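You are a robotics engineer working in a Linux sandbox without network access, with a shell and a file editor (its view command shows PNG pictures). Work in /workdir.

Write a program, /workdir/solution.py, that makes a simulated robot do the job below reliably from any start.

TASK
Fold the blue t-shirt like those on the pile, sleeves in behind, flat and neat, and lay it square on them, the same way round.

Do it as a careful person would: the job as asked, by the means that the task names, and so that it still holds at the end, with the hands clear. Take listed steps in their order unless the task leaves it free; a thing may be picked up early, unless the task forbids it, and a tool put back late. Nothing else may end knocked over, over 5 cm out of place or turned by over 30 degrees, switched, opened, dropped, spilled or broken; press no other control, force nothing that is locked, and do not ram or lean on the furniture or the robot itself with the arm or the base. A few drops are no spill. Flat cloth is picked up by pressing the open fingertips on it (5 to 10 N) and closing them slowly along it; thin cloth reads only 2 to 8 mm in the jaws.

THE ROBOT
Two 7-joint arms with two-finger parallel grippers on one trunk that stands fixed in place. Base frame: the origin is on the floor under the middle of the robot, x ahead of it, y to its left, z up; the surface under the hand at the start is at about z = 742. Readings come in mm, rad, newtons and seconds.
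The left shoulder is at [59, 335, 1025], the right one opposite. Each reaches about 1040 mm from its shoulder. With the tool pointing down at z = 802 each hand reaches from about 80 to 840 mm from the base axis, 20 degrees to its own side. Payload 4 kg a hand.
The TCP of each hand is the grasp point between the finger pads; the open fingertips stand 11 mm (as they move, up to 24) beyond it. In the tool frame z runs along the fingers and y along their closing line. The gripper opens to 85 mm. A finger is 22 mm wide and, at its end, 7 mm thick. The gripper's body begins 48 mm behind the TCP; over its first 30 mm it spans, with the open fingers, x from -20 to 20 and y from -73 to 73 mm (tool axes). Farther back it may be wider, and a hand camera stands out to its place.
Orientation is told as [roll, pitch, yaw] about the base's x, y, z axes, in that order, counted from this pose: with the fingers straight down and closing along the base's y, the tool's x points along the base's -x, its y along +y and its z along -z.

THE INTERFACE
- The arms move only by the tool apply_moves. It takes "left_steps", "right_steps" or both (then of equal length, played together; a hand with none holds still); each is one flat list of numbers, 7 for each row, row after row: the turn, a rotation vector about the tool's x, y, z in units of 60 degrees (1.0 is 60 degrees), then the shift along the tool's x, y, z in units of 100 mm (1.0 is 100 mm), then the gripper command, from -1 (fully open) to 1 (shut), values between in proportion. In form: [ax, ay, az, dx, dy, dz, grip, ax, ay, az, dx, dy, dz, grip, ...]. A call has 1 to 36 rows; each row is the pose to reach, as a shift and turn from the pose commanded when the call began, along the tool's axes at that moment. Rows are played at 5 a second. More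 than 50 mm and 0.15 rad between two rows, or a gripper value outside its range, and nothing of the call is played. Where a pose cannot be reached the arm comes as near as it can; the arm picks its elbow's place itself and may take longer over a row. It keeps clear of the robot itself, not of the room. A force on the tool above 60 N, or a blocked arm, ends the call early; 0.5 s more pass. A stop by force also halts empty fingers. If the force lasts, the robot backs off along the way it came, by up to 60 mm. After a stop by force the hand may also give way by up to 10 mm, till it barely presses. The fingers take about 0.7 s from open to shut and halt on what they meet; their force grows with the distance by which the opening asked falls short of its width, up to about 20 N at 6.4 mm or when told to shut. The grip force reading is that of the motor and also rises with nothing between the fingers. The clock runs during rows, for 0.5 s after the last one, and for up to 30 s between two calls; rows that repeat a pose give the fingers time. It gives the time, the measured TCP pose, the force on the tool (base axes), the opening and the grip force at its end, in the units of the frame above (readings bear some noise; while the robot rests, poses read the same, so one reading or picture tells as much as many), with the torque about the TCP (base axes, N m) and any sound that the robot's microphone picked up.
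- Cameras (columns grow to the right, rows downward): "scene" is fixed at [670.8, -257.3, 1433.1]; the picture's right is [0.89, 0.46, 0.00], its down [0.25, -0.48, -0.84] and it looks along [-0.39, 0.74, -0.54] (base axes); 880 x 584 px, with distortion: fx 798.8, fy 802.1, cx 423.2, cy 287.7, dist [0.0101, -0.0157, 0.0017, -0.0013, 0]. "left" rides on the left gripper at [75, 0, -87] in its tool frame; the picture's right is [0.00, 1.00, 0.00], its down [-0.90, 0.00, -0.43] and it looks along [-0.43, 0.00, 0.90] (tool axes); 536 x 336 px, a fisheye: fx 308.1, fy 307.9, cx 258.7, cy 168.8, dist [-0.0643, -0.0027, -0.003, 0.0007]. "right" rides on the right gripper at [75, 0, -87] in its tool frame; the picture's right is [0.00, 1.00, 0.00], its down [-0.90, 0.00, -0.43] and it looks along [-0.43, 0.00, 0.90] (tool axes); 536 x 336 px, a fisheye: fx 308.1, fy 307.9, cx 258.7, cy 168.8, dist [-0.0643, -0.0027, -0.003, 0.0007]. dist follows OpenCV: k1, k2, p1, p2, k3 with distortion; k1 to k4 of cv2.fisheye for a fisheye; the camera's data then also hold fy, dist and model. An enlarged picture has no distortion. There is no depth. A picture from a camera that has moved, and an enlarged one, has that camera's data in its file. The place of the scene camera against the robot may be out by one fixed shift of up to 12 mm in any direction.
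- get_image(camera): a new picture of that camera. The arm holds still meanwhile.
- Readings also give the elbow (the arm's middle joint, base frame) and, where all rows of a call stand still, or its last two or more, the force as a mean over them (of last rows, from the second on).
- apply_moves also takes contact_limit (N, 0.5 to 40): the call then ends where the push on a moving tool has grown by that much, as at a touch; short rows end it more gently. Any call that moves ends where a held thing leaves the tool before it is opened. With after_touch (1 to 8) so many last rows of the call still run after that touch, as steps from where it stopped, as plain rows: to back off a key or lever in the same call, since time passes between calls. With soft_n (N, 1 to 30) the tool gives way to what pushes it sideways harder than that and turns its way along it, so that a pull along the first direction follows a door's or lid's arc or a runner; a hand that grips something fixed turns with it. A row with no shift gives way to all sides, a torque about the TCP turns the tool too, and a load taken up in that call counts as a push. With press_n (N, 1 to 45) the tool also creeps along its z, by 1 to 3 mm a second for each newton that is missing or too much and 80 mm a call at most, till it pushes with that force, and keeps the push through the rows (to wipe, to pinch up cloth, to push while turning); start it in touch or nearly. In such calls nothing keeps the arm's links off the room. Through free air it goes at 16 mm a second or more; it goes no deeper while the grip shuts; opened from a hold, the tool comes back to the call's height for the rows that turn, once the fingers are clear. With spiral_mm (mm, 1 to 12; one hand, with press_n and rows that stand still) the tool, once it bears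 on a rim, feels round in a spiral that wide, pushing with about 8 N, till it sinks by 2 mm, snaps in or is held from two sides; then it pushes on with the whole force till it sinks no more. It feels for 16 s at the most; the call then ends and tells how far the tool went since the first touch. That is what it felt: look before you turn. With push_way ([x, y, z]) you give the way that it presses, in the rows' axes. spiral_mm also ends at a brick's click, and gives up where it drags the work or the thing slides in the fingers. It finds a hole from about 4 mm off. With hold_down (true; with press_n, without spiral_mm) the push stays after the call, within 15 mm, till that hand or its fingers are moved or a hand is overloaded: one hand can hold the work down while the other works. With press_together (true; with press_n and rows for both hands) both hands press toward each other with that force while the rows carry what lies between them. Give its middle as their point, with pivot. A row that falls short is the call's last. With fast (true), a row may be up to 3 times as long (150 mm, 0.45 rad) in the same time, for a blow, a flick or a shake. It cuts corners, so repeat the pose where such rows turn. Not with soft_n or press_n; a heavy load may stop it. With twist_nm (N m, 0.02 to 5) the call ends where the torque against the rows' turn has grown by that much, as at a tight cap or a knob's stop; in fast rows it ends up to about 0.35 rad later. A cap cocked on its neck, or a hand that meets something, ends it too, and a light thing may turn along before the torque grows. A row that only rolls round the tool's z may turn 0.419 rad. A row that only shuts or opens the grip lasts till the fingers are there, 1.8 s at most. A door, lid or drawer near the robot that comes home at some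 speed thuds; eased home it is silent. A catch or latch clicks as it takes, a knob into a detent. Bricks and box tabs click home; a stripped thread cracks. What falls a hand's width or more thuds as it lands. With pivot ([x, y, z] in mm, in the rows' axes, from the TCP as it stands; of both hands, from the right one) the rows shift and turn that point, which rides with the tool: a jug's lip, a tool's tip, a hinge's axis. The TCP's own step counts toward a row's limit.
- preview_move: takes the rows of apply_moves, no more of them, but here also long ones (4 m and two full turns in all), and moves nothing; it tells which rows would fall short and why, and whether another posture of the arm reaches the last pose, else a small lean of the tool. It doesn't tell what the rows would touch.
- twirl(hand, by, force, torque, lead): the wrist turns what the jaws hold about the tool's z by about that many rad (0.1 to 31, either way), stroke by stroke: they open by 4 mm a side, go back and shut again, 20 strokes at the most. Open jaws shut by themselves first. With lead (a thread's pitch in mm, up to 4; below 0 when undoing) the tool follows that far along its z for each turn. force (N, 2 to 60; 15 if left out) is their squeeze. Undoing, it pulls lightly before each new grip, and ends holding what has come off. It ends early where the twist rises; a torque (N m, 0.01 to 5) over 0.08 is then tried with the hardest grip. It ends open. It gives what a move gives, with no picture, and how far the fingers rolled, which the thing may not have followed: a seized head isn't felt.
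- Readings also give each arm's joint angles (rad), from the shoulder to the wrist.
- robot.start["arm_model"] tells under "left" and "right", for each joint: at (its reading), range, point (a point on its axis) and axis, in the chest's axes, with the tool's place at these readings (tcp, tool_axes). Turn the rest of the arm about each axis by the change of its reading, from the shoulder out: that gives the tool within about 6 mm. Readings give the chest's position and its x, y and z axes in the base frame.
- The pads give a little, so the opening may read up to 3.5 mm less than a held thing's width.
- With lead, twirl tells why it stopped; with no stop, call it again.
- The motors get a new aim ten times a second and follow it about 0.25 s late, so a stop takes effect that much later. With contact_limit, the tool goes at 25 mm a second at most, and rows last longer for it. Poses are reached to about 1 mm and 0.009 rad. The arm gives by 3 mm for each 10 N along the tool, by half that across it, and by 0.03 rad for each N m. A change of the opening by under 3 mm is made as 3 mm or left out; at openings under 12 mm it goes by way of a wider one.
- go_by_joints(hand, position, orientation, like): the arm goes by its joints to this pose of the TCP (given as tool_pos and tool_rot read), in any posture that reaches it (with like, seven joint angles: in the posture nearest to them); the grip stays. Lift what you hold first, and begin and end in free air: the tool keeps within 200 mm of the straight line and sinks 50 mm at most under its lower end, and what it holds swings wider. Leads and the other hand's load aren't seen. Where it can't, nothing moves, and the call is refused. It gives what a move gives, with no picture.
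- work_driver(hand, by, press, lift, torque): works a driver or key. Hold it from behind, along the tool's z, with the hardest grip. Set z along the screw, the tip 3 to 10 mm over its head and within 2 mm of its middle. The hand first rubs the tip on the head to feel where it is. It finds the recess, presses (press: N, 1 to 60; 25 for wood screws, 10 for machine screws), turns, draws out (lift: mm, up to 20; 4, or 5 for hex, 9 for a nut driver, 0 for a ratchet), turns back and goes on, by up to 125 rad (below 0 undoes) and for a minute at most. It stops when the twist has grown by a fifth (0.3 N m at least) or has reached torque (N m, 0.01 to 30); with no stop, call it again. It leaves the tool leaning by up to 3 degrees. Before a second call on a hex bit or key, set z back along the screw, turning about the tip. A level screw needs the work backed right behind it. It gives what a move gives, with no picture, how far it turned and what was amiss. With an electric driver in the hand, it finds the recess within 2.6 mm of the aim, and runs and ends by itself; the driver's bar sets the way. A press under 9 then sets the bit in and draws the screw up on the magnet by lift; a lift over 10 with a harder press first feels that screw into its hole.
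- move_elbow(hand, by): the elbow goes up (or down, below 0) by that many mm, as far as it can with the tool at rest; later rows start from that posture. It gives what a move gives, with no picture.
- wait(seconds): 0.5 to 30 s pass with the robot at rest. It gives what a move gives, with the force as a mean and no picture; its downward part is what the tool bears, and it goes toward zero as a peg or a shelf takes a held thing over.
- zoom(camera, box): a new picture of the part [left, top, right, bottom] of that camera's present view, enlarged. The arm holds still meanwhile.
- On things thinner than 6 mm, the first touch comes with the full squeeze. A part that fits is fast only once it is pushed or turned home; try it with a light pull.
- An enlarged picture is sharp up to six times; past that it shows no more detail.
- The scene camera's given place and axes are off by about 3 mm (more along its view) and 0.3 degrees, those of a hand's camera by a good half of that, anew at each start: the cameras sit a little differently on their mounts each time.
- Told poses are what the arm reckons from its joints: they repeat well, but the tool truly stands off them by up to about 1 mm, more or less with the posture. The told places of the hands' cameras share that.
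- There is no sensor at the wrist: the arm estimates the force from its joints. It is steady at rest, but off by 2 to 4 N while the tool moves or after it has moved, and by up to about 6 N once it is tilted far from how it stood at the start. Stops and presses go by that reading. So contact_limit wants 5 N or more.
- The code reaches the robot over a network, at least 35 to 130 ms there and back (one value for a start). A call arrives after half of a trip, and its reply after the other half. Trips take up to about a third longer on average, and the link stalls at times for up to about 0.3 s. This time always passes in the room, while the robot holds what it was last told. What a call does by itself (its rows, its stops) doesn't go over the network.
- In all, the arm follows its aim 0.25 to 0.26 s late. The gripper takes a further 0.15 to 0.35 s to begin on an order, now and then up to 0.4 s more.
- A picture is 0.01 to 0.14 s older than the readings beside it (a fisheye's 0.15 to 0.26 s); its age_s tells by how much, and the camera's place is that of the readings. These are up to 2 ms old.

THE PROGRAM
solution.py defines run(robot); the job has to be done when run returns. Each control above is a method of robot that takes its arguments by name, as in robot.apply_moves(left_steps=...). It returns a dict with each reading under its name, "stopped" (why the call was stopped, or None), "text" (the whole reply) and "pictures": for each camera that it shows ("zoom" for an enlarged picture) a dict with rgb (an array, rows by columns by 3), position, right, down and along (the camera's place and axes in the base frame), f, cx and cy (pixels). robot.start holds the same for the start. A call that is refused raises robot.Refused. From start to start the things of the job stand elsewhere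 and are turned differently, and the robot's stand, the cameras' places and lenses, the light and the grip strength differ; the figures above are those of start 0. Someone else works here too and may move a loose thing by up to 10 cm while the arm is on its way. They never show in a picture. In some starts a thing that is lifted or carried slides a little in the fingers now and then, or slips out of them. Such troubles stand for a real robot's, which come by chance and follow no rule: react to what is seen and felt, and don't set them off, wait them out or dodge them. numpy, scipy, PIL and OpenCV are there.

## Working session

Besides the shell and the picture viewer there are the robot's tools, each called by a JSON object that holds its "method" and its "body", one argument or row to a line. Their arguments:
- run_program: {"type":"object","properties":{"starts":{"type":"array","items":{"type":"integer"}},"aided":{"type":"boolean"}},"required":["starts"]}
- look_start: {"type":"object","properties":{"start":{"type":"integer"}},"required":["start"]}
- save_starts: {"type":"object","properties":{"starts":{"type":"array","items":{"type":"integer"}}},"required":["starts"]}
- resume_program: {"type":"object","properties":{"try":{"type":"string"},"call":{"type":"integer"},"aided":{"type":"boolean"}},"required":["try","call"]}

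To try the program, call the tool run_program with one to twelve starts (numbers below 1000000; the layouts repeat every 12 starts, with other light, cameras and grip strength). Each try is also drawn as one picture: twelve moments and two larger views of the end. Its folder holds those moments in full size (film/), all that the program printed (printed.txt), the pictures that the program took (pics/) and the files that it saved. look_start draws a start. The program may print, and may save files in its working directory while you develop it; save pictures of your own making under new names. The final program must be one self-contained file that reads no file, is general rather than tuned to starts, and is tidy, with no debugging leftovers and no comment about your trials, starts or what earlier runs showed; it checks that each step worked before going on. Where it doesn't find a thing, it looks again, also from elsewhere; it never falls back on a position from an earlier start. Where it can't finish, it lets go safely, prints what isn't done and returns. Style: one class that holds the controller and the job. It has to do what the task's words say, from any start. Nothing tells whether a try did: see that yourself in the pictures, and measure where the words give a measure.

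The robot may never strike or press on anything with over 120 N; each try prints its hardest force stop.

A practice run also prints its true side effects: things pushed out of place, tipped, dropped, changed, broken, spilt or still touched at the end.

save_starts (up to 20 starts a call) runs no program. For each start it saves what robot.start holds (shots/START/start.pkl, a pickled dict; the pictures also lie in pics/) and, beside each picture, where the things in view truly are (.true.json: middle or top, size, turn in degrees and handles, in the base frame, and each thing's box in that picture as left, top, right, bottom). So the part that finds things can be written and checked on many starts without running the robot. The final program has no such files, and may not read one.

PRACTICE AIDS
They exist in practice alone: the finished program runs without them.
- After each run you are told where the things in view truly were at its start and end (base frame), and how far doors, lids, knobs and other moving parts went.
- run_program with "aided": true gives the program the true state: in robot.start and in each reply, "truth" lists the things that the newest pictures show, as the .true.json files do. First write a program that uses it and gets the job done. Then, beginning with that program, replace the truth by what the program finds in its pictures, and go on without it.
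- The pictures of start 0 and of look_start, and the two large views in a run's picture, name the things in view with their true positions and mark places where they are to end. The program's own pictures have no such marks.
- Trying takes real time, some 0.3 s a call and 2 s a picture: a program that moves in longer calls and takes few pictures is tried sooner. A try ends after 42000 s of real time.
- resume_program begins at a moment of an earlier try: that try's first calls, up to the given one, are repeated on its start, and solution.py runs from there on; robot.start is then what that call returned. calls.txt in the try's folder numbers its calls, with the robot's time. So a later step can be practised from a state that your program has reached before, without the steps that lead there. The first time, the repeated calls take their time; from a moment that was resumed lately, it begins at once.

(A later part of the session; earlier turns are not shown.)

```bash
cd /workdir; cat dev/core.py | sed -n 1,420p
```

```text
"""Spreads the loose t-shirt, folds it like those on the pile and lays it on them.

Lengths are in mm and angles in degrees, in the base frame. A hand's pose is the vector
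[x, y, z of the fingertips, heading of its camera side, lean towards x, lean towards y, gap].
"""
import cv2
import numpy as np
from scipy.ndimage import binary_fill_holes, map_coordinates
from scipy.optimize import minimize
from scipy.spatial.transform import Rotation

TABLE = 742.0
HANDS = ("left", "right")
SIDE = {"left": 1, "right": -1}
OTHER = {"left": "right", "right": "left"}
DOWN = np.diag([-1.0, 1.0, -1.0])
UPPER_ARM, FOREARM, HAND = 421.0, 314.0, 334.0
OPEN = 85.0

# The top view of the table: the place of its first cell and the size of a cell.
ORIGIN, CELL = np.array([100.0, -1400.0]), 2.5
GRID = ORIGIN + CELL * np.stack(np.mgrid[:440, :1120], -1)

# Half the outline of the spread shirt: from the hem towards the collar, and to one side.
HEM, ARMPIT, CUFF, SLEEVE, SHOULDER, COLLAR = np.array(
    [(0, 230), (372, 230), (385, 290), (536, 357), (595, 230), (640, 80)], float)
HALF = np.array([HEM, ARMPIT, CUFF, SLEEVE, SHOULDER, COLLAR, (620, 0)])
OUTLINE = np.vstack([HALF, HALF[-2::-1] * [1, -1]])


def unit(v):
    return np.asarray(v, float) / (np.linalg.norm(v) + 1e-9)


def way(angle):
    return np.array([np.cos(np.radians(angle)), np.sin(np.radians(angle))])


def bearing(v):
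    return np.degrees(np.arctan2(v[1], v[0]))


def wrap(angle, period=360):
    return (angle + period / 2) % period - period / 2


def axes(angle):
    """Rows: the direction `angle` and the one to its left."""
    return np.array([way(angle), way(angle + 90)])


def pose(xy=None, z=None, heading=None, lean=None, gap=None):
    """A pose in which whatever is left out stays as it was."""
    xy, lean = ((None, None) if v is None else v for v in (xy, lean))
    return np.array([*xy, z, heading, *lean, gap], float)


def finger_length(gap):
    """How far the fingertips stand beyond the TCP."""
    return np.sqrt(57.15 ** 2 - (gap / 2 - 5) ** 2) - 32.4


def disc(radius):
    size = 2 * round(radius / CELL) + 1
    return cv2.getStructuringElement(cv2.MORPH_ELLIPSE, (size, size))


def grown(mask, radius):
    change = cv2.dilate if radius > 0 else cv2.erode
    return change(mask.astype(np.uint8), disc(abs(radius))) > 0


def blobs(mask, least=2500):
    """The connected parts of a top view that cover `least` square mm, largest first."""
    count, labels, stats, _ = cv2.connectedComponentsWithStats(mask.astype(np.uint8))
    order = sorted(range(1, count), key=lambda i: -stats[i, cv2.CC_STAT_AREA])
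    return [labels == i for i in order if stats[i, cv2.CC_STAT_AREA] * CELL ** 2 > least]


def area(mask):
    return mask.sum() * CELL ** 2


def rim(mask):
    found, _ = cv2.findContours(mask.astype(np.uint8), cv2.RETR_EXTERNAL, cv2.CHAIN_APPROX_NONE)
    return ORIGIN + CELL * max(found, key=len)[:, 0, ::-1]


def drawn(polygon):
    cells = np.round((polygon - ORIGIN) / CELL)[:, ::-1].astype(np.int32)
    return cv2.fillPoly(np.zeros(GRID.shape[:2], np.uint8), [cells], 1) > 0


def box(centre, angle, size):
    return drawn(centre + np.array([(1, 1), (1, -1), (-1, -1), (-1, 1)]) * size / 2 @ axes(angle))


def rectangle(mask, about):
    """Centre, angle (within 45 degrees of `about`) and size of the rectangle round a shape."""
    points = rim(mask)
    angle = about + wrap(cv2.minAreaRect(points.astype(np.float32))[2] - about, 90)
    local = points @ axes(angle).T
    return (local.min(0) + local.max(0)) / 2 @ axes(angle), angle, np.ptp(local, axis=0)


def corner(mask, point):
    """Where to pinch the corner of a shape at `point`, and the bearing of its inside."""
    points = GRID[mask]
    inward = unit(points[np.linalg.norm(points - point, axis=1) < 45].mean(0) - point)
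    return point + 13 * inward, bearing(inward)


def top_view(picture, z):
    """A fisheye picture as seen from above at height z, and which cells of that it shows."""
    rgb = picture["rgb"]
    rays = np.dstack([GRID, np.full(GRID.shape[:2], z)]) - picture["position"]
    x, y, depth = (rays.astype(np.float32) @ np.float32(picture[k]) for k in ("right", "down", "along"))
    radius = np.hypot(x, y) + 1e-6
    angle = np.arctan2(radius, depth)
    scale = angle * np.polyval(np.float32([*picture["dist"][::-1], 1]), angle ** 2) / radius
    column = np.float32(np.where(angle < 1.2, picture["cx"] + picture["f"] * x * scale, -9))
    row = np.float32(picture["cy"] + picture["fy"] * y * scale)
    fingers = (rgb.max(2) < 70) & ~is_blue(rgb)
    fingers[:int(0.58 * len(rgb))] = False
    fingers = cv2.morphologyEx(fingers.astype(np.uint8), cv2.MORPH_OPEN, np.ones((5, 5)))
    fingers = cv2.morphologyEx(fingers, cv2.MORPH_CLOSE, np.ones((11, 11)))
    clear = 255 - 255 * cv2.dilate(fingers, np.ones((9, 9)))
    return (cv2.remap(rgb, column, row, cv2.INTER_LINEAR).astype(np.float32),
            cv2.remap(clear, column, row, cv2.INTER_LINEAR) == 255)


def is_blue(rgb):
    red, _, blue = np.moveaxis(np.float32(rgb), -1, 0)
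    return blue - red > 0.06 * (blue + red) + 4


def is_yellow(rgb):
    red, green, blue = np.moveaxis(rgb, -1, 0)
    return (blue < 0.55 * green) & (green > 0.7 * red) & (green > 70)


class Trouble(Exception):
    """A step did not work out; the job goes on from a fresh look."""


class Folder:
    def __init__(self, robot):
        self.robot = robot
        self.reading = robot.start
        chest = np.array(robot.start["chest position"])
        self.shoulder = {h: chest + [60, 330 * SIDE[h], 0] for h in HANDS}
        self.pose, self.frame = {}, {}
        self.table = np.ones(GRID.shape[:2], bool)
        self.near = 200.0
        self.middle = 0.0

    # ------------------------------------------------------------------ moving

    def reaches(self, hand, point, fingers):
        """Whether the arm can put its fingertips at `point` with the fingers in these directions."""
        wrist = point - HAND * fingers - self.shoulder[hand]
        span = np.linalg.norm(wrist, axis=-1)
        level = np.hypot(wrist[..., 0], wrist[..., 1])
        bend = (span ** 2 + FOREARM ** 2 - UPPER_ARM ** 2) / (2 * span * FOREARM)
        rise = np.arctan2(wrist[..., 2], level) - np.arccos(np.clip(bend, -1, 1))
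        outward = np.sum(wrist[..., :2] * fingers[..., :2], axis=-1) / level
        straight = np.cos(rise) * outward + np.sin(rise) * fingers[..., 2]
        return (span > 290) & (span < 712) & (level > 150) & (straight > -0.28)

    def lean_to_reach(self, hand, point, lean, towards, most=100):
        """The nearest lean to `lean`, changed in the direction `towards`, that reaches the point."""
        extra = np.array(sorted(np.arange(-45.0, most), key=abs))
        leans = lean + extra[:, None] * towards
        size = np.radians(np.linalg.norm(leans, axis=1))
        fingers = np.c_[np.radians(leans) * np.sinc(size / np.pi)[:, None], -np.cos(size)]
        good = self.reaches(hand, point, fingers)
        return leans[np.argmax(good)] if good.any() else None

    def outward(self, hand, xy):
        return unit(xy[:2] - self.shoulder[hand][:2])

    def tool_frame(self, hand, p):
        lean = self.lean_to_reach(hand, p[:3], p[4:6], self.outward(hand, p))
        if lean is None:
            raise Trouble(f"the {hand} hand cannot reach {np.round(p[:3])}")
        turn = (Rotation.from_rotvec([lean[1], -lean[0], 0], degrees=True)
                * Rotation.from_euler("z", p[3] + 180, degrees=True)).as_matrix() @ DOWN
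        return p[:3] - finger_length(p[6]) * turn[:, 2], turn

    def take_pose_from_reading(self, hand, gap):
        tcp = np.array(self.reading[hand + "_tool_pos"])
        turn = Rotation.from_euler("xyz", self.reading[hand + "_tool_rot"]).as_matrix() @ DOWN
        lean = unit(turn[:2, 2]) * np.degrees(np.arccos(np.clip(-turn[2, 2], -1, 1)))
        upright = Rotation.from_rotvec([-lean[1], lean[0], 0], degrees=True).as_matrix() @ turn
        out = bearing(self.outward(hand, tcp))
        heading = out + wrap(bearing(upright[:, 0]) - out)
        self.frame[hand] = tcp, turn
        self.pose[hand] = np.array([*(tcp + finger_length(gap) * turn[:, 2]), heading, *lean, gap])

    def rows_for(self, start, end, speed, least):
        """Tool frames and gaps, at even times, along the straight way between poses."""
        def at(share):
            poses = {h: start[h] + share * (end[h] - start[h]) for h in start}
            return {h: (*self.tool_frame(h, p), p[6]) for h, p in poses.items()}

        shares = np.linspace(0, 1, 13)
        samples = [at(share) for share in shares]
        effort = np.cumsum([0] + [
            max(max(np.linalg.norm(a[h][0] - b[h][0]) / speed,
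                    Rotation.from_matrix(a[h][1].T @ b[h][1]).magnitude() / 1.1, 1e-3) for h in a)
            for a, b in zip(samples, samples[1:])])
        count = max(least, int(np.ceil(5 * effort[-1] - 0.1)))
        return [at(s) for s in np.interp(np.arange(1, count + 1) / count * effort[-1], effort, shares)]

    def move(self, *legs, speed=400.0, **options):
        """Plays legs, each {hand: pose} with an optional "speed" and least number of "rows".

        Returns whether all of it was played.
        """
        now = {h: self.pose[h] for h in HANDS if any(h in leg for leg in legs)}
        rows = []
        for leg in legs:
            goal = {h: np.where(np.isnan(leg.get(h, pose())), p, leg.get(h, p)) for h, p in now.items()}
            rows += self.rows_for(now, goal, leg.get("speed", speed), leg.get("rows", 1))
            now = goal
        for first in range(0, len(rows), 36):
            steps = dict(options)
            for hand in now:
                tcps, turns, gaps = map(np.array, zip(*(row[hand] for row in rows[first:first + 36])))
                tcp, turn = self.frame[hand]
                turned = Rotation.from_matrix([np.eye(3), *(turn.T @ turns)])
                if (np.linalg.norm(np.diff([tcp, *tcps], axis=0), axis=1).max() > 49
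                        or (turned[:-1].inv() * turned[1:]).magnitude().max() > 0.145):
                    steps["fast"] = True
                steps[hand + "_steps"] = np.c_[turned[1:].as_rotvec(degrees=True) / 60, (tcps - tcp) @ turn / 100,
                                               np.clip(1 - 2 * gaps / OPEN, -1, 1)].ravel().tolist()
                self.frame[hand] = tcps[-1], turns[-1]
            self.reading = self.robot.apply_moves(**steps)
            if self.reading["stopped"] or any("reach" in key for key in self.reading):
                for hand in now:
                    self.take_pose_from_reading(hand, rows[first][hand][2])
                return False
        self.pose.update(now)
        return True

    def carry(self, hands, *legs, **options):
        """A move in which these hands must keep hold of the cloth."""
        if not self.move(*legs, **options):
            raise Trouble("a move with the shirt in hand was cut short")
        if not all(self.holds(h) for h in hands):
            raise Trouble("the shirt slipped out of the fingers")

    def holds(self, hand):
        return self.reading[hand + "_width"] > 0.7

    def lookout(self, hand, y=None):
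        """The pose from which a hand surveys the table; between them the two see all of its depth."""
        y = self.middle + 200 * SIDE[hand] if y is None else y
        x, z, lean = (390, 1270, 17) if hand == "left" else (450, 1330, 31)
        return pose((x + self.near / 2, y), z, 0, (lean, 0), OPEN)

    def take_up_posture(self, hand):
        """Goes by the joints to the lookout, with the elbow up and the wrist in mid range."""
        tcp, turn = self.tool_frame(hand, self.lookout(hand))
        self.reading = self.robot.go_by_joints(
            hand=hand, position=tcp.tolist(), like=[0.25, 0.2, 0.0, 0.9, 0.0, 1.7, 0.0],
            orientation=Rotation.from_matrix(turn @ DOWN).as_euler("xyz").tolist())
        self.take_pose_from_reading(hand, self.reading[hand + "_width"])

    def touching_pose(self, hand, xy, heading, z=TABLE, free=False, turn=0.0):
        """A pose with both fingertips on a level surface, closing across `heading`.

        With `free` the heading may give way to the reach. `turn` is what the hand will turn by later.
        """
        out = bearing(self.outward(hand, xy))
        off = wrap(heading + turn / 2 - out, 180) - turn / 2
        best = None
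        for share in (1.0, 0.7, 0.4, 0.0) if free else (1.0,):
            heading = out + share * off
            lean = self.lean_to_reach(hand, np.array([*xy, z + 15]), np.zeros(2), way(heading), most=50)
            if lean is not None:
                cost = np.linalg.norm(lean) + 0.4 * (1 - share) * abs(off)
                if best is None or cost < best[0]:
                    best = cost, pose(xy, z + 11 * np.sin(np.radians(np.linalg.norm(lean))), heading, lean)
        return None if best is None else best[1]

    def pinch(self, places, gap=40.0, over=70.0):
        """Presses the open fingertips on the cloth at these poses and shuts them along it."""
        if any(p is None for p in places.values()):
            raise Trouble("the cloth is out of reach")
        low = {h: p[2] - 0.5 for h, p in places.items()}
        self.move({h: pose(p[:2], p[2] + over, p[3], p[4:6], gap) for h, p in places.items()},
                  {**{h: pose(z=z + 9) for h, z in low.items()}, "speed": 250},
                  {**{h: pose(z=z) for h, z in low.items()}, "rows": 2})
        for _ in range(5):
            push = {h: self.reading[h + "_wrist_force"][2] for h in places}
            wrong = {h: f for h, f in push.items() if not 4 < f < 15}
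            if not wrong:
                break
            self.move({h: pose(z=self.pose[h][2] + np.clip(0.3 * (f - 8), -2, 8)) for h, f in wrong.items()})
        self.move({h: pose(gap=gap / 2) for h in places}, {h: pose(gap=0) for h in places},
                  {**{h: pose(z=self.pose[h][2] + 10) for h in places}, "rows": 2})
        if not all(self.holds(h) for h in places):
            raise Trouble("a pinch came up empty")

    def let_go(self, hands, away=(0, 0)):
        """Opens the fingers, brushes by `away` over the pinched ridge and goes to the lookouts."""
        self.move({h: pose(gap=26) for h in hands},
                  {**{h: pose(self.pose[h][:2] + away, self.pose[h][2] + 2) for h in hands}, "speed": 100},
                  {h: pose(z=max(self.pose[h][2], TABLE + 150)) for h in hands},
                  {h: self.lookout(h) for h in HANDS})

    # ------------------------------------------------------------------ seeing

    def picture(self, hand):
        return self.robot.get_image(camera=hand)["pictures"][hand]

    def cloth_in(self, pictures, z=TABLE + 3):
        """The cells that every picture which shows them shows as cloth, and those showing the print."""
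        views = [top_view(p, z) for p in pictures]
        ring = np.any([seen & is_yellow(rgb) for rgb, seen in views], axis=0)
        cloth = np.any([seen for _, seen in views], axis=0) & self.table
        for rgb, seen in views:
            cloth &= is_blue(rgb) | ~seen
        cloth = grown(grown(cloth, -3), 3)
        ring &= grown(cloth, 30)
        cloth = binary_fill_holes(grown(grown(cloth | grown(grown(ring, -4), 4), 8), -8))
        return cloth, ring & cloth

    def find_table(self, pictures):
        """The table is the large plain surface ahead; its sides are taken to run along x and y."""
        views = [top_view(p, TABLE) for p in pictures]
        ahead = box((550, 0), 0, (350, 400))
        plain = np.zeros_like(ahead)
        for rgb, seen in views:
            tint = rgb / (rgb.sum(2, keepdims=True) + 1)
            sample = ahead & seen & ~is_blue(rgb)
            plain |= (seen & (np.abs(tint - np.median(tint[sample], axis=0)).sum(2) < 0.07)
                      & (rgb.sum(2) > 0.5 * np.median(rgb[sample].sum(1))))
        top = blobs(grown(grown(plain, -15), 15))[0]
        rows, columns = (np.flatnonzero(n > 0.3 * n.max()) for n in (top.sum(1), top.sum(0)))
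        (self.near, self.right), (self.far, self.left) = GRID[rows[0], columns[0]], GRID[rows[-1], columns[-1]]
        self.table = np.zeros_like(top)
        self.table[:rows[-1], columns[0] - 4:columns[-1] + 5] = True

    def find_pile(self, pictures):
        """Of the blue things on the table, the pile is the most rectangular."""
        cloth, _ = self.cloth_in(pictures, TABLE + 35)
        found = [(area(b) / np.prod(rectangle(b, 0)[2]), b) for b in blobs(cloth, 40000)]
        if len(found) < 2:
            raise Trouble("the shirt and the pile are not both in view")
        self.pile, self.pile_angle, self.size = rectangle(max(found, key=lambda f: f[0])[1], 0)
        self.top = TABLE + 35

    def pile_hand(self):
        return "left" if self.pile[1] > self.middle else "right"

    def over_pile(self, hand, shift=0.0):
        """A picture from straight above the pile."""
        x = np.clip(self.pile[0] + 20, 470, 600)
        self.move({hand: pose((x, self.pile[1] + shift), 1310, 0, (21 + (self.pile[0] + 20 - x) / 12, 0), OPEN)})
        return self.picture(hand)

    def pile_shape(self, pictures):
        cloth, ring = self.cloth_in(pictures, self.top)
        expected = box(self.pile, self.pile_angle, self.size)
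        found = blobs(cloth & grown(expected, 130), 40000)
        if not found:
            raise Trouble("the pile is not where it was")
        shape = max(found, key=lambda b: (b & expected).sum())
        return shape, ring & shape

    def measure_pile(self, hand):
        """Height, size, place and way round of the pile, from two views of it."""
        pictures = [self.over_pile(hand, shift) for shift in (-90, 90)]
        inside = grown(self.pile_shape(pictures)[0], -25)

        def mismatch(z):
            (a, seen_a), (b, seen_b) = (top_view(p, z) for p in pictures)
            return np.abs(a - b)[inside & seen_a & seen_b].mean()

        heights = TABLE + np.arange(10, 100, 10)
        rough = min(heights, key=mismatch)
        self.top = min(rough + np.arange(-6, 7, 3), key=mismatch)
        shape, ring = self.pile_shape(pictures)
        self.pile, self.pile_angle, self.size = rectangle(shape, self.pile_angle)
        self.pile_ring = (GRID[ring].mean(0) - self.pile) @ axes(self.pile_angle).T

    def locate_pile(self, hand):
        self.pile, self.pile_angle, _ = rectangle(self.pile_shape([self.over_pile(hand)])[0], self.pile_angle)

    def see_shirt(self, hands=HANDS):
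        """The loose shirt's shape on the table, and its print."""
        cloth, ring = self.cloth_in([self.picture(h) for h in hands])
        found = blobs(cloth & ~box(self.pile, self.pile_angle, self.size + 50))
        if not found:
            raise Trouble("the shirt is not in view")
        return found[0], ring & found[0]

    def fit_outline(self, shape):
        """Lays the shirt's outline on a shape: middle of the hem, bearing of the collar, share covered."""
        points = rim(shape)[::4]
        centre, own_centre = points.mean(0), np.array([650.0, 0.0])
        model = drawn(OUTLINE + own_centre - (340, 0)).astype(np.uint8)
        beyond = CELL * (cv2.distanceTransform(1 - model, cv2.DIST_L2, 5) - cv2.distanceTransform(model, cv2.DIST_L2, 5))

        def cost(p):
            cells = ((points - p[:2]) @ axes(p[2] / 5).T + own_centre - ORIGIN) / CELL
            d = map_coordinates(beyond, cells.T, order=1, mode="nearest")
            return np.mean(np.log1p((d / 12) ** 2) + np.maximum(d - 10, 0) / 12)

        def refine(p, rounds):
            simplex = np.vstack([p, p + 25 * np.eye(3)])
            return minimize(cost, p, method="Nelder-Mead",
                            options={"initial_simplex": simplex, "maxiter": rounds, "xatol": 0.5, "fatol": 1e-3})

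        rough = sorted((refine(np.array([*centre, 5.0 * a]), 25) for a in range(0, 360, 20)), key=lambda r: r.fun)
        best = min((refine(r.x, 100) for r in rough[:4]), key=lambda r: r.fun).x
        hem, angle = best[:2] - 340 * way(best[2] / 5), wrap(best[2] / 5)
        placed = drawn(hem + OUTLINE @ axes(angle))
```

```bash
cd /workdir; cat dev/core.py | sed -n 420,670p; cat dev/hooks.py
```

```text
        placed = drawn(hem + OUTLINE @ axes(angle))
        return hem, angle, (placed & shape).sum() / (placed | shape).sum()

    # ------------------------------------------------------------------ making room

    def lay_start(self, pile, angle, hand):
        """Where a hand holds the folded shirt when its collar comes down on the pile."""
        return np.array([*(pile + np.array([self.size[0] / 2, SIDE[hand] * self.size[1] / 2]) @ axes(angle)),
                         self.top + self.size[0]])

    def within_reach(self, pile, angle):
        return all(np.linalg.norm(self.lay_start(pile, angle, h) - self.shoulder[h]) < 945 for h in HANDS)

    def plan_room(self):
        """Chooses where to fold, where the pile waits meanwhile and where it takes the shirt."""
        plans = []
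        home = (self.pile, self.pile_angle)
        spots = [home] + [(np.array([x, y]), 0.0) for y in np.arange(self.right + 180, self.left - 179, 20)
                          for x in (self.pile[0], max(self.near + 210, 440))]
        for middle in np.arange(max(self.right + 345, -260), min(self.left - 345, 260) + 1, 10):
            for pile, angle in spots:
                half = np.abs(axes(angle)[:, 1]) @ self.size / 2
                if abs(pile[1] - middle) > 335 + half and self.within_reach(pile, angle):
                    shift = np.abs(pile - self.pile)
                    room = min(abs(pile[1] - middle) - half, 440)
                    plans.append((shift.sum() + 150 * np.count_nonzero(shift) + 0.3 * abs(middle) - 0.8 * room,
                                  middle, pile, angle))
        if not plans:
            raise Trouble("there is no room to spread the shirt")
        _, self.middle, *self.station = min(plans, key=lambda p: p[0])
        self.home = home

    def push_pile(self, goal, angle, close=15.0):
        """Slides the pile to a place by pushing its sides with the open fingers."""
        for _ in range(5):
            missing = (goal - self.pile) @ axes(angle).T
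            if np.abs(missing).max() < close and abs(self.pile_angle - angle) < 12:
                return
            hand = "left" if self.pile[1] + goal[1] > 0 else "right"
            k = int(np.argmax(np.abs(missing)))
            along = axes(angle)[k] * np.sign(missing[k])
            skew = np.radians(abs(self.pile_angle - angle))
            start = self.pile - along * (self.size[k] / 2 / np.cos(skew) + 46 * np.tan(skew) + 35)
            end = self.pile + along * (abs(missing[k]) - self.size[k] / 2 - 10)
            touch = self.touching_pose(hand, start, bearing(along))
            if touch is None:
                raise Trouble("the pile is out of reach")
            lean = touch[4:6] if touch[4:6].any() else 12 * along
            self.move({hand: pose(start, self.top + 110, touch[3], lean, OPEN)}, {hand: pose(z=self.top + 40)})
            if self.move({hand: pose(z=TABLE + 10)}, contact_limit=10):
                self.move({hand: pose(end), "speed": 120}, {hand: pose(end - 25 * along), "speed": 120})
                self.pile, self.pile_angle = self.pile + along * abs(missing[k]), angle
            self.move({hand: pose(z=self.top + 150)})
            self.locate_pile(hand)
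        raise Trouble("the pile does not slide into place")

    # ------------------------------------------------------------------ spreading

    def take_lowest(self, hand, y):
        """Hangs the shirt from one hand, trails it out on the table from y on and takes its far end."""
        side, other, x = SIDE[hand], OTHER[hand], 520 + (self.near - 180) / 3
        self.carry([hand], {hand: pose(z=TABLE + 250)},
                   {hand: pose((x, y), TABLE + 810, lean=(0, 0)), other: self.lookout(other, y - side * 400)},
                   {"rows": 2}, {hand: pose((x, y + side * 150), TABLE + 580)},
                   {hand: pose((x, y + side * 660), TABLE + 150), other: self.lookout(other, y + side * 60)})
        cloth, _ = self.cloth_in([self.picture(other)])
        found = blobs(cloth & box((x, y + side * 200), 0, (500, 700)) & ~box(self.pile, self.pile_angle, self.size + 30))
        if not found:
            raise Trouble("the trailing end of the shirt is not in view")
        points = rim(found[0])
        end = points[np.argmax(np.linalg.norm(points - self.pose[hand][:2], axis=1))]
        self.pinch({other: self.touching_pose(other, *corner(found[0], end), free=True)})

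    def hand_over(self, hand):
        """The other hand has the shirt as well; this one lets go."""
        self.move({hand: pose(z=TABLE + 80, gap=50)}, {hand: pose(z=TABLE + 200, gap=OPEN), "rows": 3})

    def take_pair(self, first, second, free=True, **options):
        """Pinches two places, each (xy, heading), one with each hand; returns them by hand."""
        if first[0][1] < second[0][1]:
            first, second = second, first
        turn = wrap(90 - bearing(first[0] - second[0]))
        places = dict(zip(HANDS, (first, second)))
        self.pinch({h: self.touching_pose(h, *p, free=free, turn=turn) for h, p in places.items()}, **options)
        return places

    def abreast(self, centre, z, width, angle=0.0):
        """A leg that holds the shirt's edge across the direction `angle` without twisting it."""
        turn = wrap(angle + 90 - bearing(self.pose["left"][:2] - self.pose["right"][:2]))
        return {h: pose(centre + SIDE[h] * width / 2 * way(angle + 90), z, self.pose[h][3] + turn, (0, 0)) for h in HANDS}

    def span(self):
        return np.linalg.norm(self.pose["left"][:3] - self.pose["right"][:3])

    def lay_out(self, width, length, end):
        """Hangs the shirt from both hands and lays it on the table, towards the robot as far as x = end."""
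        start = min(end + length + 50, 900, self.far - 60)
        y = self.middle
        self.carry(HANDS, self.abreast((start - 150, y), TABLE + 0.7 * length, width - 30),
                   {**self.abreast((start, y), TABLE + length + 30, width), "speed": 300}, {"rows": 2})
        self.carry(HANDS, self.abreast((end + 40, y), TABLE + 50, width),
                   {**self.abreast((end, y), TABLE + 10, width), "speed": 200}, speed=350)

    def shake_out(self, shape):
        """Finds two of the shirt's own corners by letting it hang, and lays it out from them."""
        points = rim(shape)
        centre = points.mean(0)
        hand = "left" if centre[1] > self.middle else "right"
        effort = np.linalg.norm(points - self.shoulder[hand][:2], axis=1)
        worth = np.linalg.norm(points - centre, axis=1) - np.maximum(np.abs(effort - 520) - 170, 0)
        self.pinch({hand: self.touching_pose(hand, *corner(shape, points[np.argmax(worth)]), free=True)}, over=170)
        if np.abs(self.pile - self.station[0]).max() > 60:
            edge = self.right if hand == "left" else self.left
            self.take_lowest(hand, (edge + self.pile[1] - SIDE[hand] * self.size[1] / 2) / 2)
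            self.hand_over(hand)
            self.carry([OTHER[hand]], {OTHER[hand]: pose((520, edge + SIDE[hand] * 110), TABLE + 750)})
            self.locate_pile(hand)
            self.push_pile(*self.station)
        else:
            self.take_lowest(hand, self.middle - SIDE[hand] * 170)
            self.hand_over(hand)
        self.take_lowest(OTHER[hand], self.middle + SIDE[hand] * 170)
        self.lay_out(max(self.span(), 600), 560, max(self.near + 50, 290))
        self.let_go(HANDS)

    def side_corners(self, shape, hem, angle, side):
        """The hem corner and the sleeve tip on one side of the fitted outline, and how far they are off."""
        points, found, off = rim(shape), [], 0.0
        for own, outwards in ((HEM, (-0.7, 0.7)), (SLEEVE, (0.4, 0.9))):
            place = hem + own * [1, side] @ axes(angle)
            distance = np.linalg.norm(points - place, axis=1)
            best = np.argmax(points @ (np.multiply(outwards, [1, side]) @ axes(angle)) - 0.3 * distance)
            found.append(corner(shape, points[best]))
            off += distance[best]
        return found, off

    def fold_line(self, shape, hem, angle, offset):
        """Where a line along the shirt, `offset` from its middle, meets the hem and the shoulder."""
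        local = (GRID[shape] - hem) @ axes(angle).T
        along = local[np.abs(local[:, 1] - offset) < 12, 0]
        return [hem + np.array([d, offset]) @ axes(angle) for d in (along.min() + 12, along.max() - 12)]

    def spread(self):
        """Lays the shirt out again and again until it lies flat, face up and sideways."""
        shape, ring = self.see_shirt()
        guesses = 9
        for _ in range(12):
            hem, angle, fit = self.fit_outline(shape)
            near_side = 1 if way(angle + 90)[0] < 0 else -1
            if fit > 0.72:
                ends = self.fold_line(shape, hem, angle, near_side * 140)
                whole = np.linalg.norm(ends[0] - ends[1]) > 575
                if fit > 0.85 and whole and area(ring) > 1500 and abs(way(angle)[0]) < 0.6:
                    return shape, hem, angle, near_side
                sides = {s: self.side_corners(shape, hem, angle, s) for s in (1, -1)}
                side = min(sides, key=lambda s: sides[s][1] + 150 * (s == near_side) * abs(way(angle)[1]))
                self.take_pair(*sides[side][0])
                self.lay_out(max(self.span(), 515), 690, max(self.near + 30, 230))
                self.let_go(HANDS)
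            elif guesses < 2 and area(shape) > 110000:
                guesses += 1
                points = rim(shape)
                apex = points[np.argmax(points[:, 0])]
                ends = [points[np.argmax(s * points[:, 1] - 0.7 * points[:, 0])] for s in (1, -1)]
                self.take_pair(corner(shape, apex), corner(shape, min(ends, key=lambda p: np.linalg.norm(p - apex))))
                self.lay_out(min(self.span(), 540), 690, max(self.near + 30, 230))
                self.let_go(HANDS)
            else:
                guesses = 0
                self.shake_out(shape)
            shape, ring = self.see_shirt()
        raise Trouble("the shirt does not come to lie flat")

    # ------------------------------------------------------------------ folding

    def tuck_near_side(self, shape, hem, angle, side):
        """Hangs the shirt from its near fold line and lays it down on the side that hangs in front."""
        ends = self.fold_line(shape, hem, angle, side * (self.size[1] / 2 + 5))
        self.take_pair((ends[0], angle), (ends[1], angle), free=False, gap=32)
        self.lay_out(self.span() + 5, 510, np.clip(self.near + 200, 390, 420))
        self.let_go(HANDS, away=(-30, 0))

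    def tuck_far_side(self):
        """Raises the far fold line like a page, so that the side hangs behind it, and lays it back."""
        shape, ring = self.see_shirt()
        points = rim(shape)
        edge = points[(points[:, 0] < np.percentile(points[:, 0], 3) + 40) & (np.abs(points[:, 1] - self.middle) < 250)]
        slope, x = np.polyfit(edge[:, 1] - self.middle, edge[:, 0], 1)
        angle = bearing((slope, 1))
        ends = self.fold_line(shape, np.array([x, self.middle]), angle, -(self.size[1] + 5))
        self.take_pair((ends[0], angle), (ends[1], angle), free=False, gap=32)
        centre, across, width = np.mean(ends, axis=0), way(angle - 90), self.span() + 5
        self.carry(HANDS, self.abreast(centre - 215 * across, TABLE + 232, width, angle - 90), {"rows": 3},
                   self.abreast(centre - 35 * across, TABLE + 48, width, angle - 90),
                   {**self.abreast(centre - 8 * across, TABLE + 14, width, angle - 90), "speed": 120}, speed=220)
        self.let_go(HANDS, away=30 * across)

    def lay_on_pile(self):
        """Takes the strip where it is to be folded across, so that the hem hangs behind, and lays it down."""
        shape, ring = self.see_shirt()
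        centre, angle, size = rectangle(shape, 90)
        if (GRID[ring].mean(0) - centre) @ way(angle) < 0:
            angle -= 180
        length = self.size[0] + 15
        fold = centre + (size[0] / 2 - length) * way(angle)
        ends = self.fold_line(shape, fold, angle + 90, 0)
        self.locate_pile(self.pile_hand())
        self.move({h: self.lookout(h) for h in HANDS})
        self.pinch({h: self.touching_pose(h, p, angle + 90, turn=self.pile_angle - angle)
                    for h, p in zip(HANDS, ends[::-1])}, gap=36)
        width, along = self.span() + 2, way(self.pile_angle)
        end = self.pile - (self.size[0] / 2 - 8) * along
        self.carry(HANDS, self.abreast(fold + 0.6 * length * way(angle), TABLE + 0.9 * length, width, angle),
                   {h: pose(z=self.top + length + 25) for h in HANDS}, speed=250)
        self.carry(HANDS, self.abreast(end + (length + 5) * along, self.top + length + 20, width, self.pile_angle),
                   {"rows": 5}, speed=200)
        self.carry(HANDS, self.abreast(end + 40 * along, self.top + 50, width, self.pile_angle),
                   {**self.abreast(end, self.top + 18, width, self.pile_angle), "speed": 100}, speed=200)
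        self.let_go(HANDS, away=-30 * along)

    # ------------------------------------------------------------------ the job

    def run(self):
        for hand in HANDS:
            self.take_up_posture(hand)
        pictures = [self.picture(h) for h in HANDS]
        self.find_table(pictures)
        self.find_pile(pictures)
        shape, _ = self.see_shirt()
        hand = "left" if self.pile[1] > 0 else "right"
        self.move({OTHER[hand]: self.lookout(OTHER[hand], -SIDE[hand] * 400)})
        self.measure_pile(hand)
        self.plan_room()
        if not (shape & box(*self.station, self.size + 60)).any() or np.abs(self.station[0] - self.pile).max() < 1:
            self.push_pile(*self.station)
        self.move({h: self.lookout(h) for h in HANDS})
        for _ in range(5):
            try:
                self.tuck_near_side(*self.spread())
                self.tuck_far_side()
                self.lay_on_pile()
                self.push_pile(*self.home, close=25)
                return
            except Trouble as trouble:
                print(trouble)
                self.let_go(HANDS)


def run(robot):
    Folder(robot).run()


# ---- development log
import time as _time, builtins as _b
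_log = open("log.txt", "w", buffering=1); _t0 = _time.time(); _n = [0]
def _p(self, *a): _b.print(f"[{_time.time()-_t0:.0f} t={self.reading['time']:.1f}]", *a, file=_log)
def _r(v):
    if isinstance(v, np.ndarray) and v.size > 20: return "mask"
    if isinstance(v, dict): return {k[0]: _r(x) for k, x in v.items()} if "rgb" not in v else "pic"
    if isinstance(v, (tuple, list)): return [_r(x) for x in v]
    if isinstance(v, np.ndarray): return [int(x) for x in v.ravel() if x == x]
    return round(float(v), 2) if isinstance(v, (float, np.floating)) else v
def _wrap(name, after=None):
    f = getattr(Folder, name)
    def g(self, *a, **k):
        if after is None: _p(self, ">", name, *_r(a))
        try: out = f(self, *a, **k)
        except Trouble as e: _p(self, "TROUBLE in", name, e); raise
        if after: after(self, out, *a, **k)
        return out
    setattr(Folder, name, g)
def _mv(self, out, *a, **k):
    L = self.reading
    _p(self, "  mv", *(f"{h[0]}{_r(self.pose[h])} F{L[h+'_wrist_force'][1]:.0f},{L[h+'_wrist_force'][2]:.0f} w{L[h+'_width']}" for h in HANDS if any(h in l for l in a)), "" if out else ("CUT", L["stopped"], [v for k, v in L.items() if "reach" in k]), L.get("sound", ""))
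_last = {}
def _pic(self, out, h): _last[h] = out
def _save(self, shape, polys=(), hands=HANDS):
    vs = [top_view(_last[h], TABLE + 3) for h in hands]; w = [s[..., None] * (1e3 if i == 0 else 1.) for i, (v, s) in enumerate(vs)]
    im = (sum(v * x for (v, s), x in zip(vs, w)) / (sum(w) + 1e-6)).astype(np.uint8)[..., ::-1].copy()
    for P, c in ((rim(shape), (0, 0, 255)), *((p, (0, 255, 0)) for p in polys)): cv2.polylines(im, [np.round((P - ORIGIN) / CELL)[:, ::-1].astype(np.int32)], True, c, 1)
    c = int((self.middle - ORIGIN[1]) / CELL); r = int((self.near - 40 - ORIGIN[0]) / CELL); im = im[r:r + 320, c - 200:c + 200][::-1, ::-1].copy()
    cv2.putText(im, f"{self.reading['time']:.0f}", (2, 14), 0, .5, (0, 0, 255)); cv2.imwrite(f"top_{_n[0]:02d}.png", im)
def _see(self, out, *a): _n[0] += 1; _p(self, "see", _n[0], "area", int(area(out[0]) / 1000), "ring", int(area(out[1]))); _save(self, out[0])
def _fit(self, out, shape, *a): _p(self, "fit", *_r(out)); _save(self, shape, [out[0] + OUTLINE @ axes(out[1])])
def _pl(self, out, *a, **k): _p(self, "pile", *_r((self.pile, self.pile_angle, self.size, self.top)))
def _plan(self, out): _p(self, "plan", *_r((self.near, self.far, self.right, self.left, self.middle, self.station)))
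for _k in "pinch take_lowest shake_out lay_out tuck_near_side tuck_far_side lay_on_pile push_pile".split(): _wrap(_k)
for _k, _f in dict(move=_mv, picture=_pic, see_shirt=_see, fit_outline=_fit, find_pile=_pl, measure_pile=_pl, locate_pile=_pl, plan_room=_plan).items(): _wrap(_k, _f)
import os as _os
if _os.environ.get("STOP"):
    def _stop(self, *a): raise SystemExit
    setattr(Folder, _os.environ["STOP"], _stop)
```

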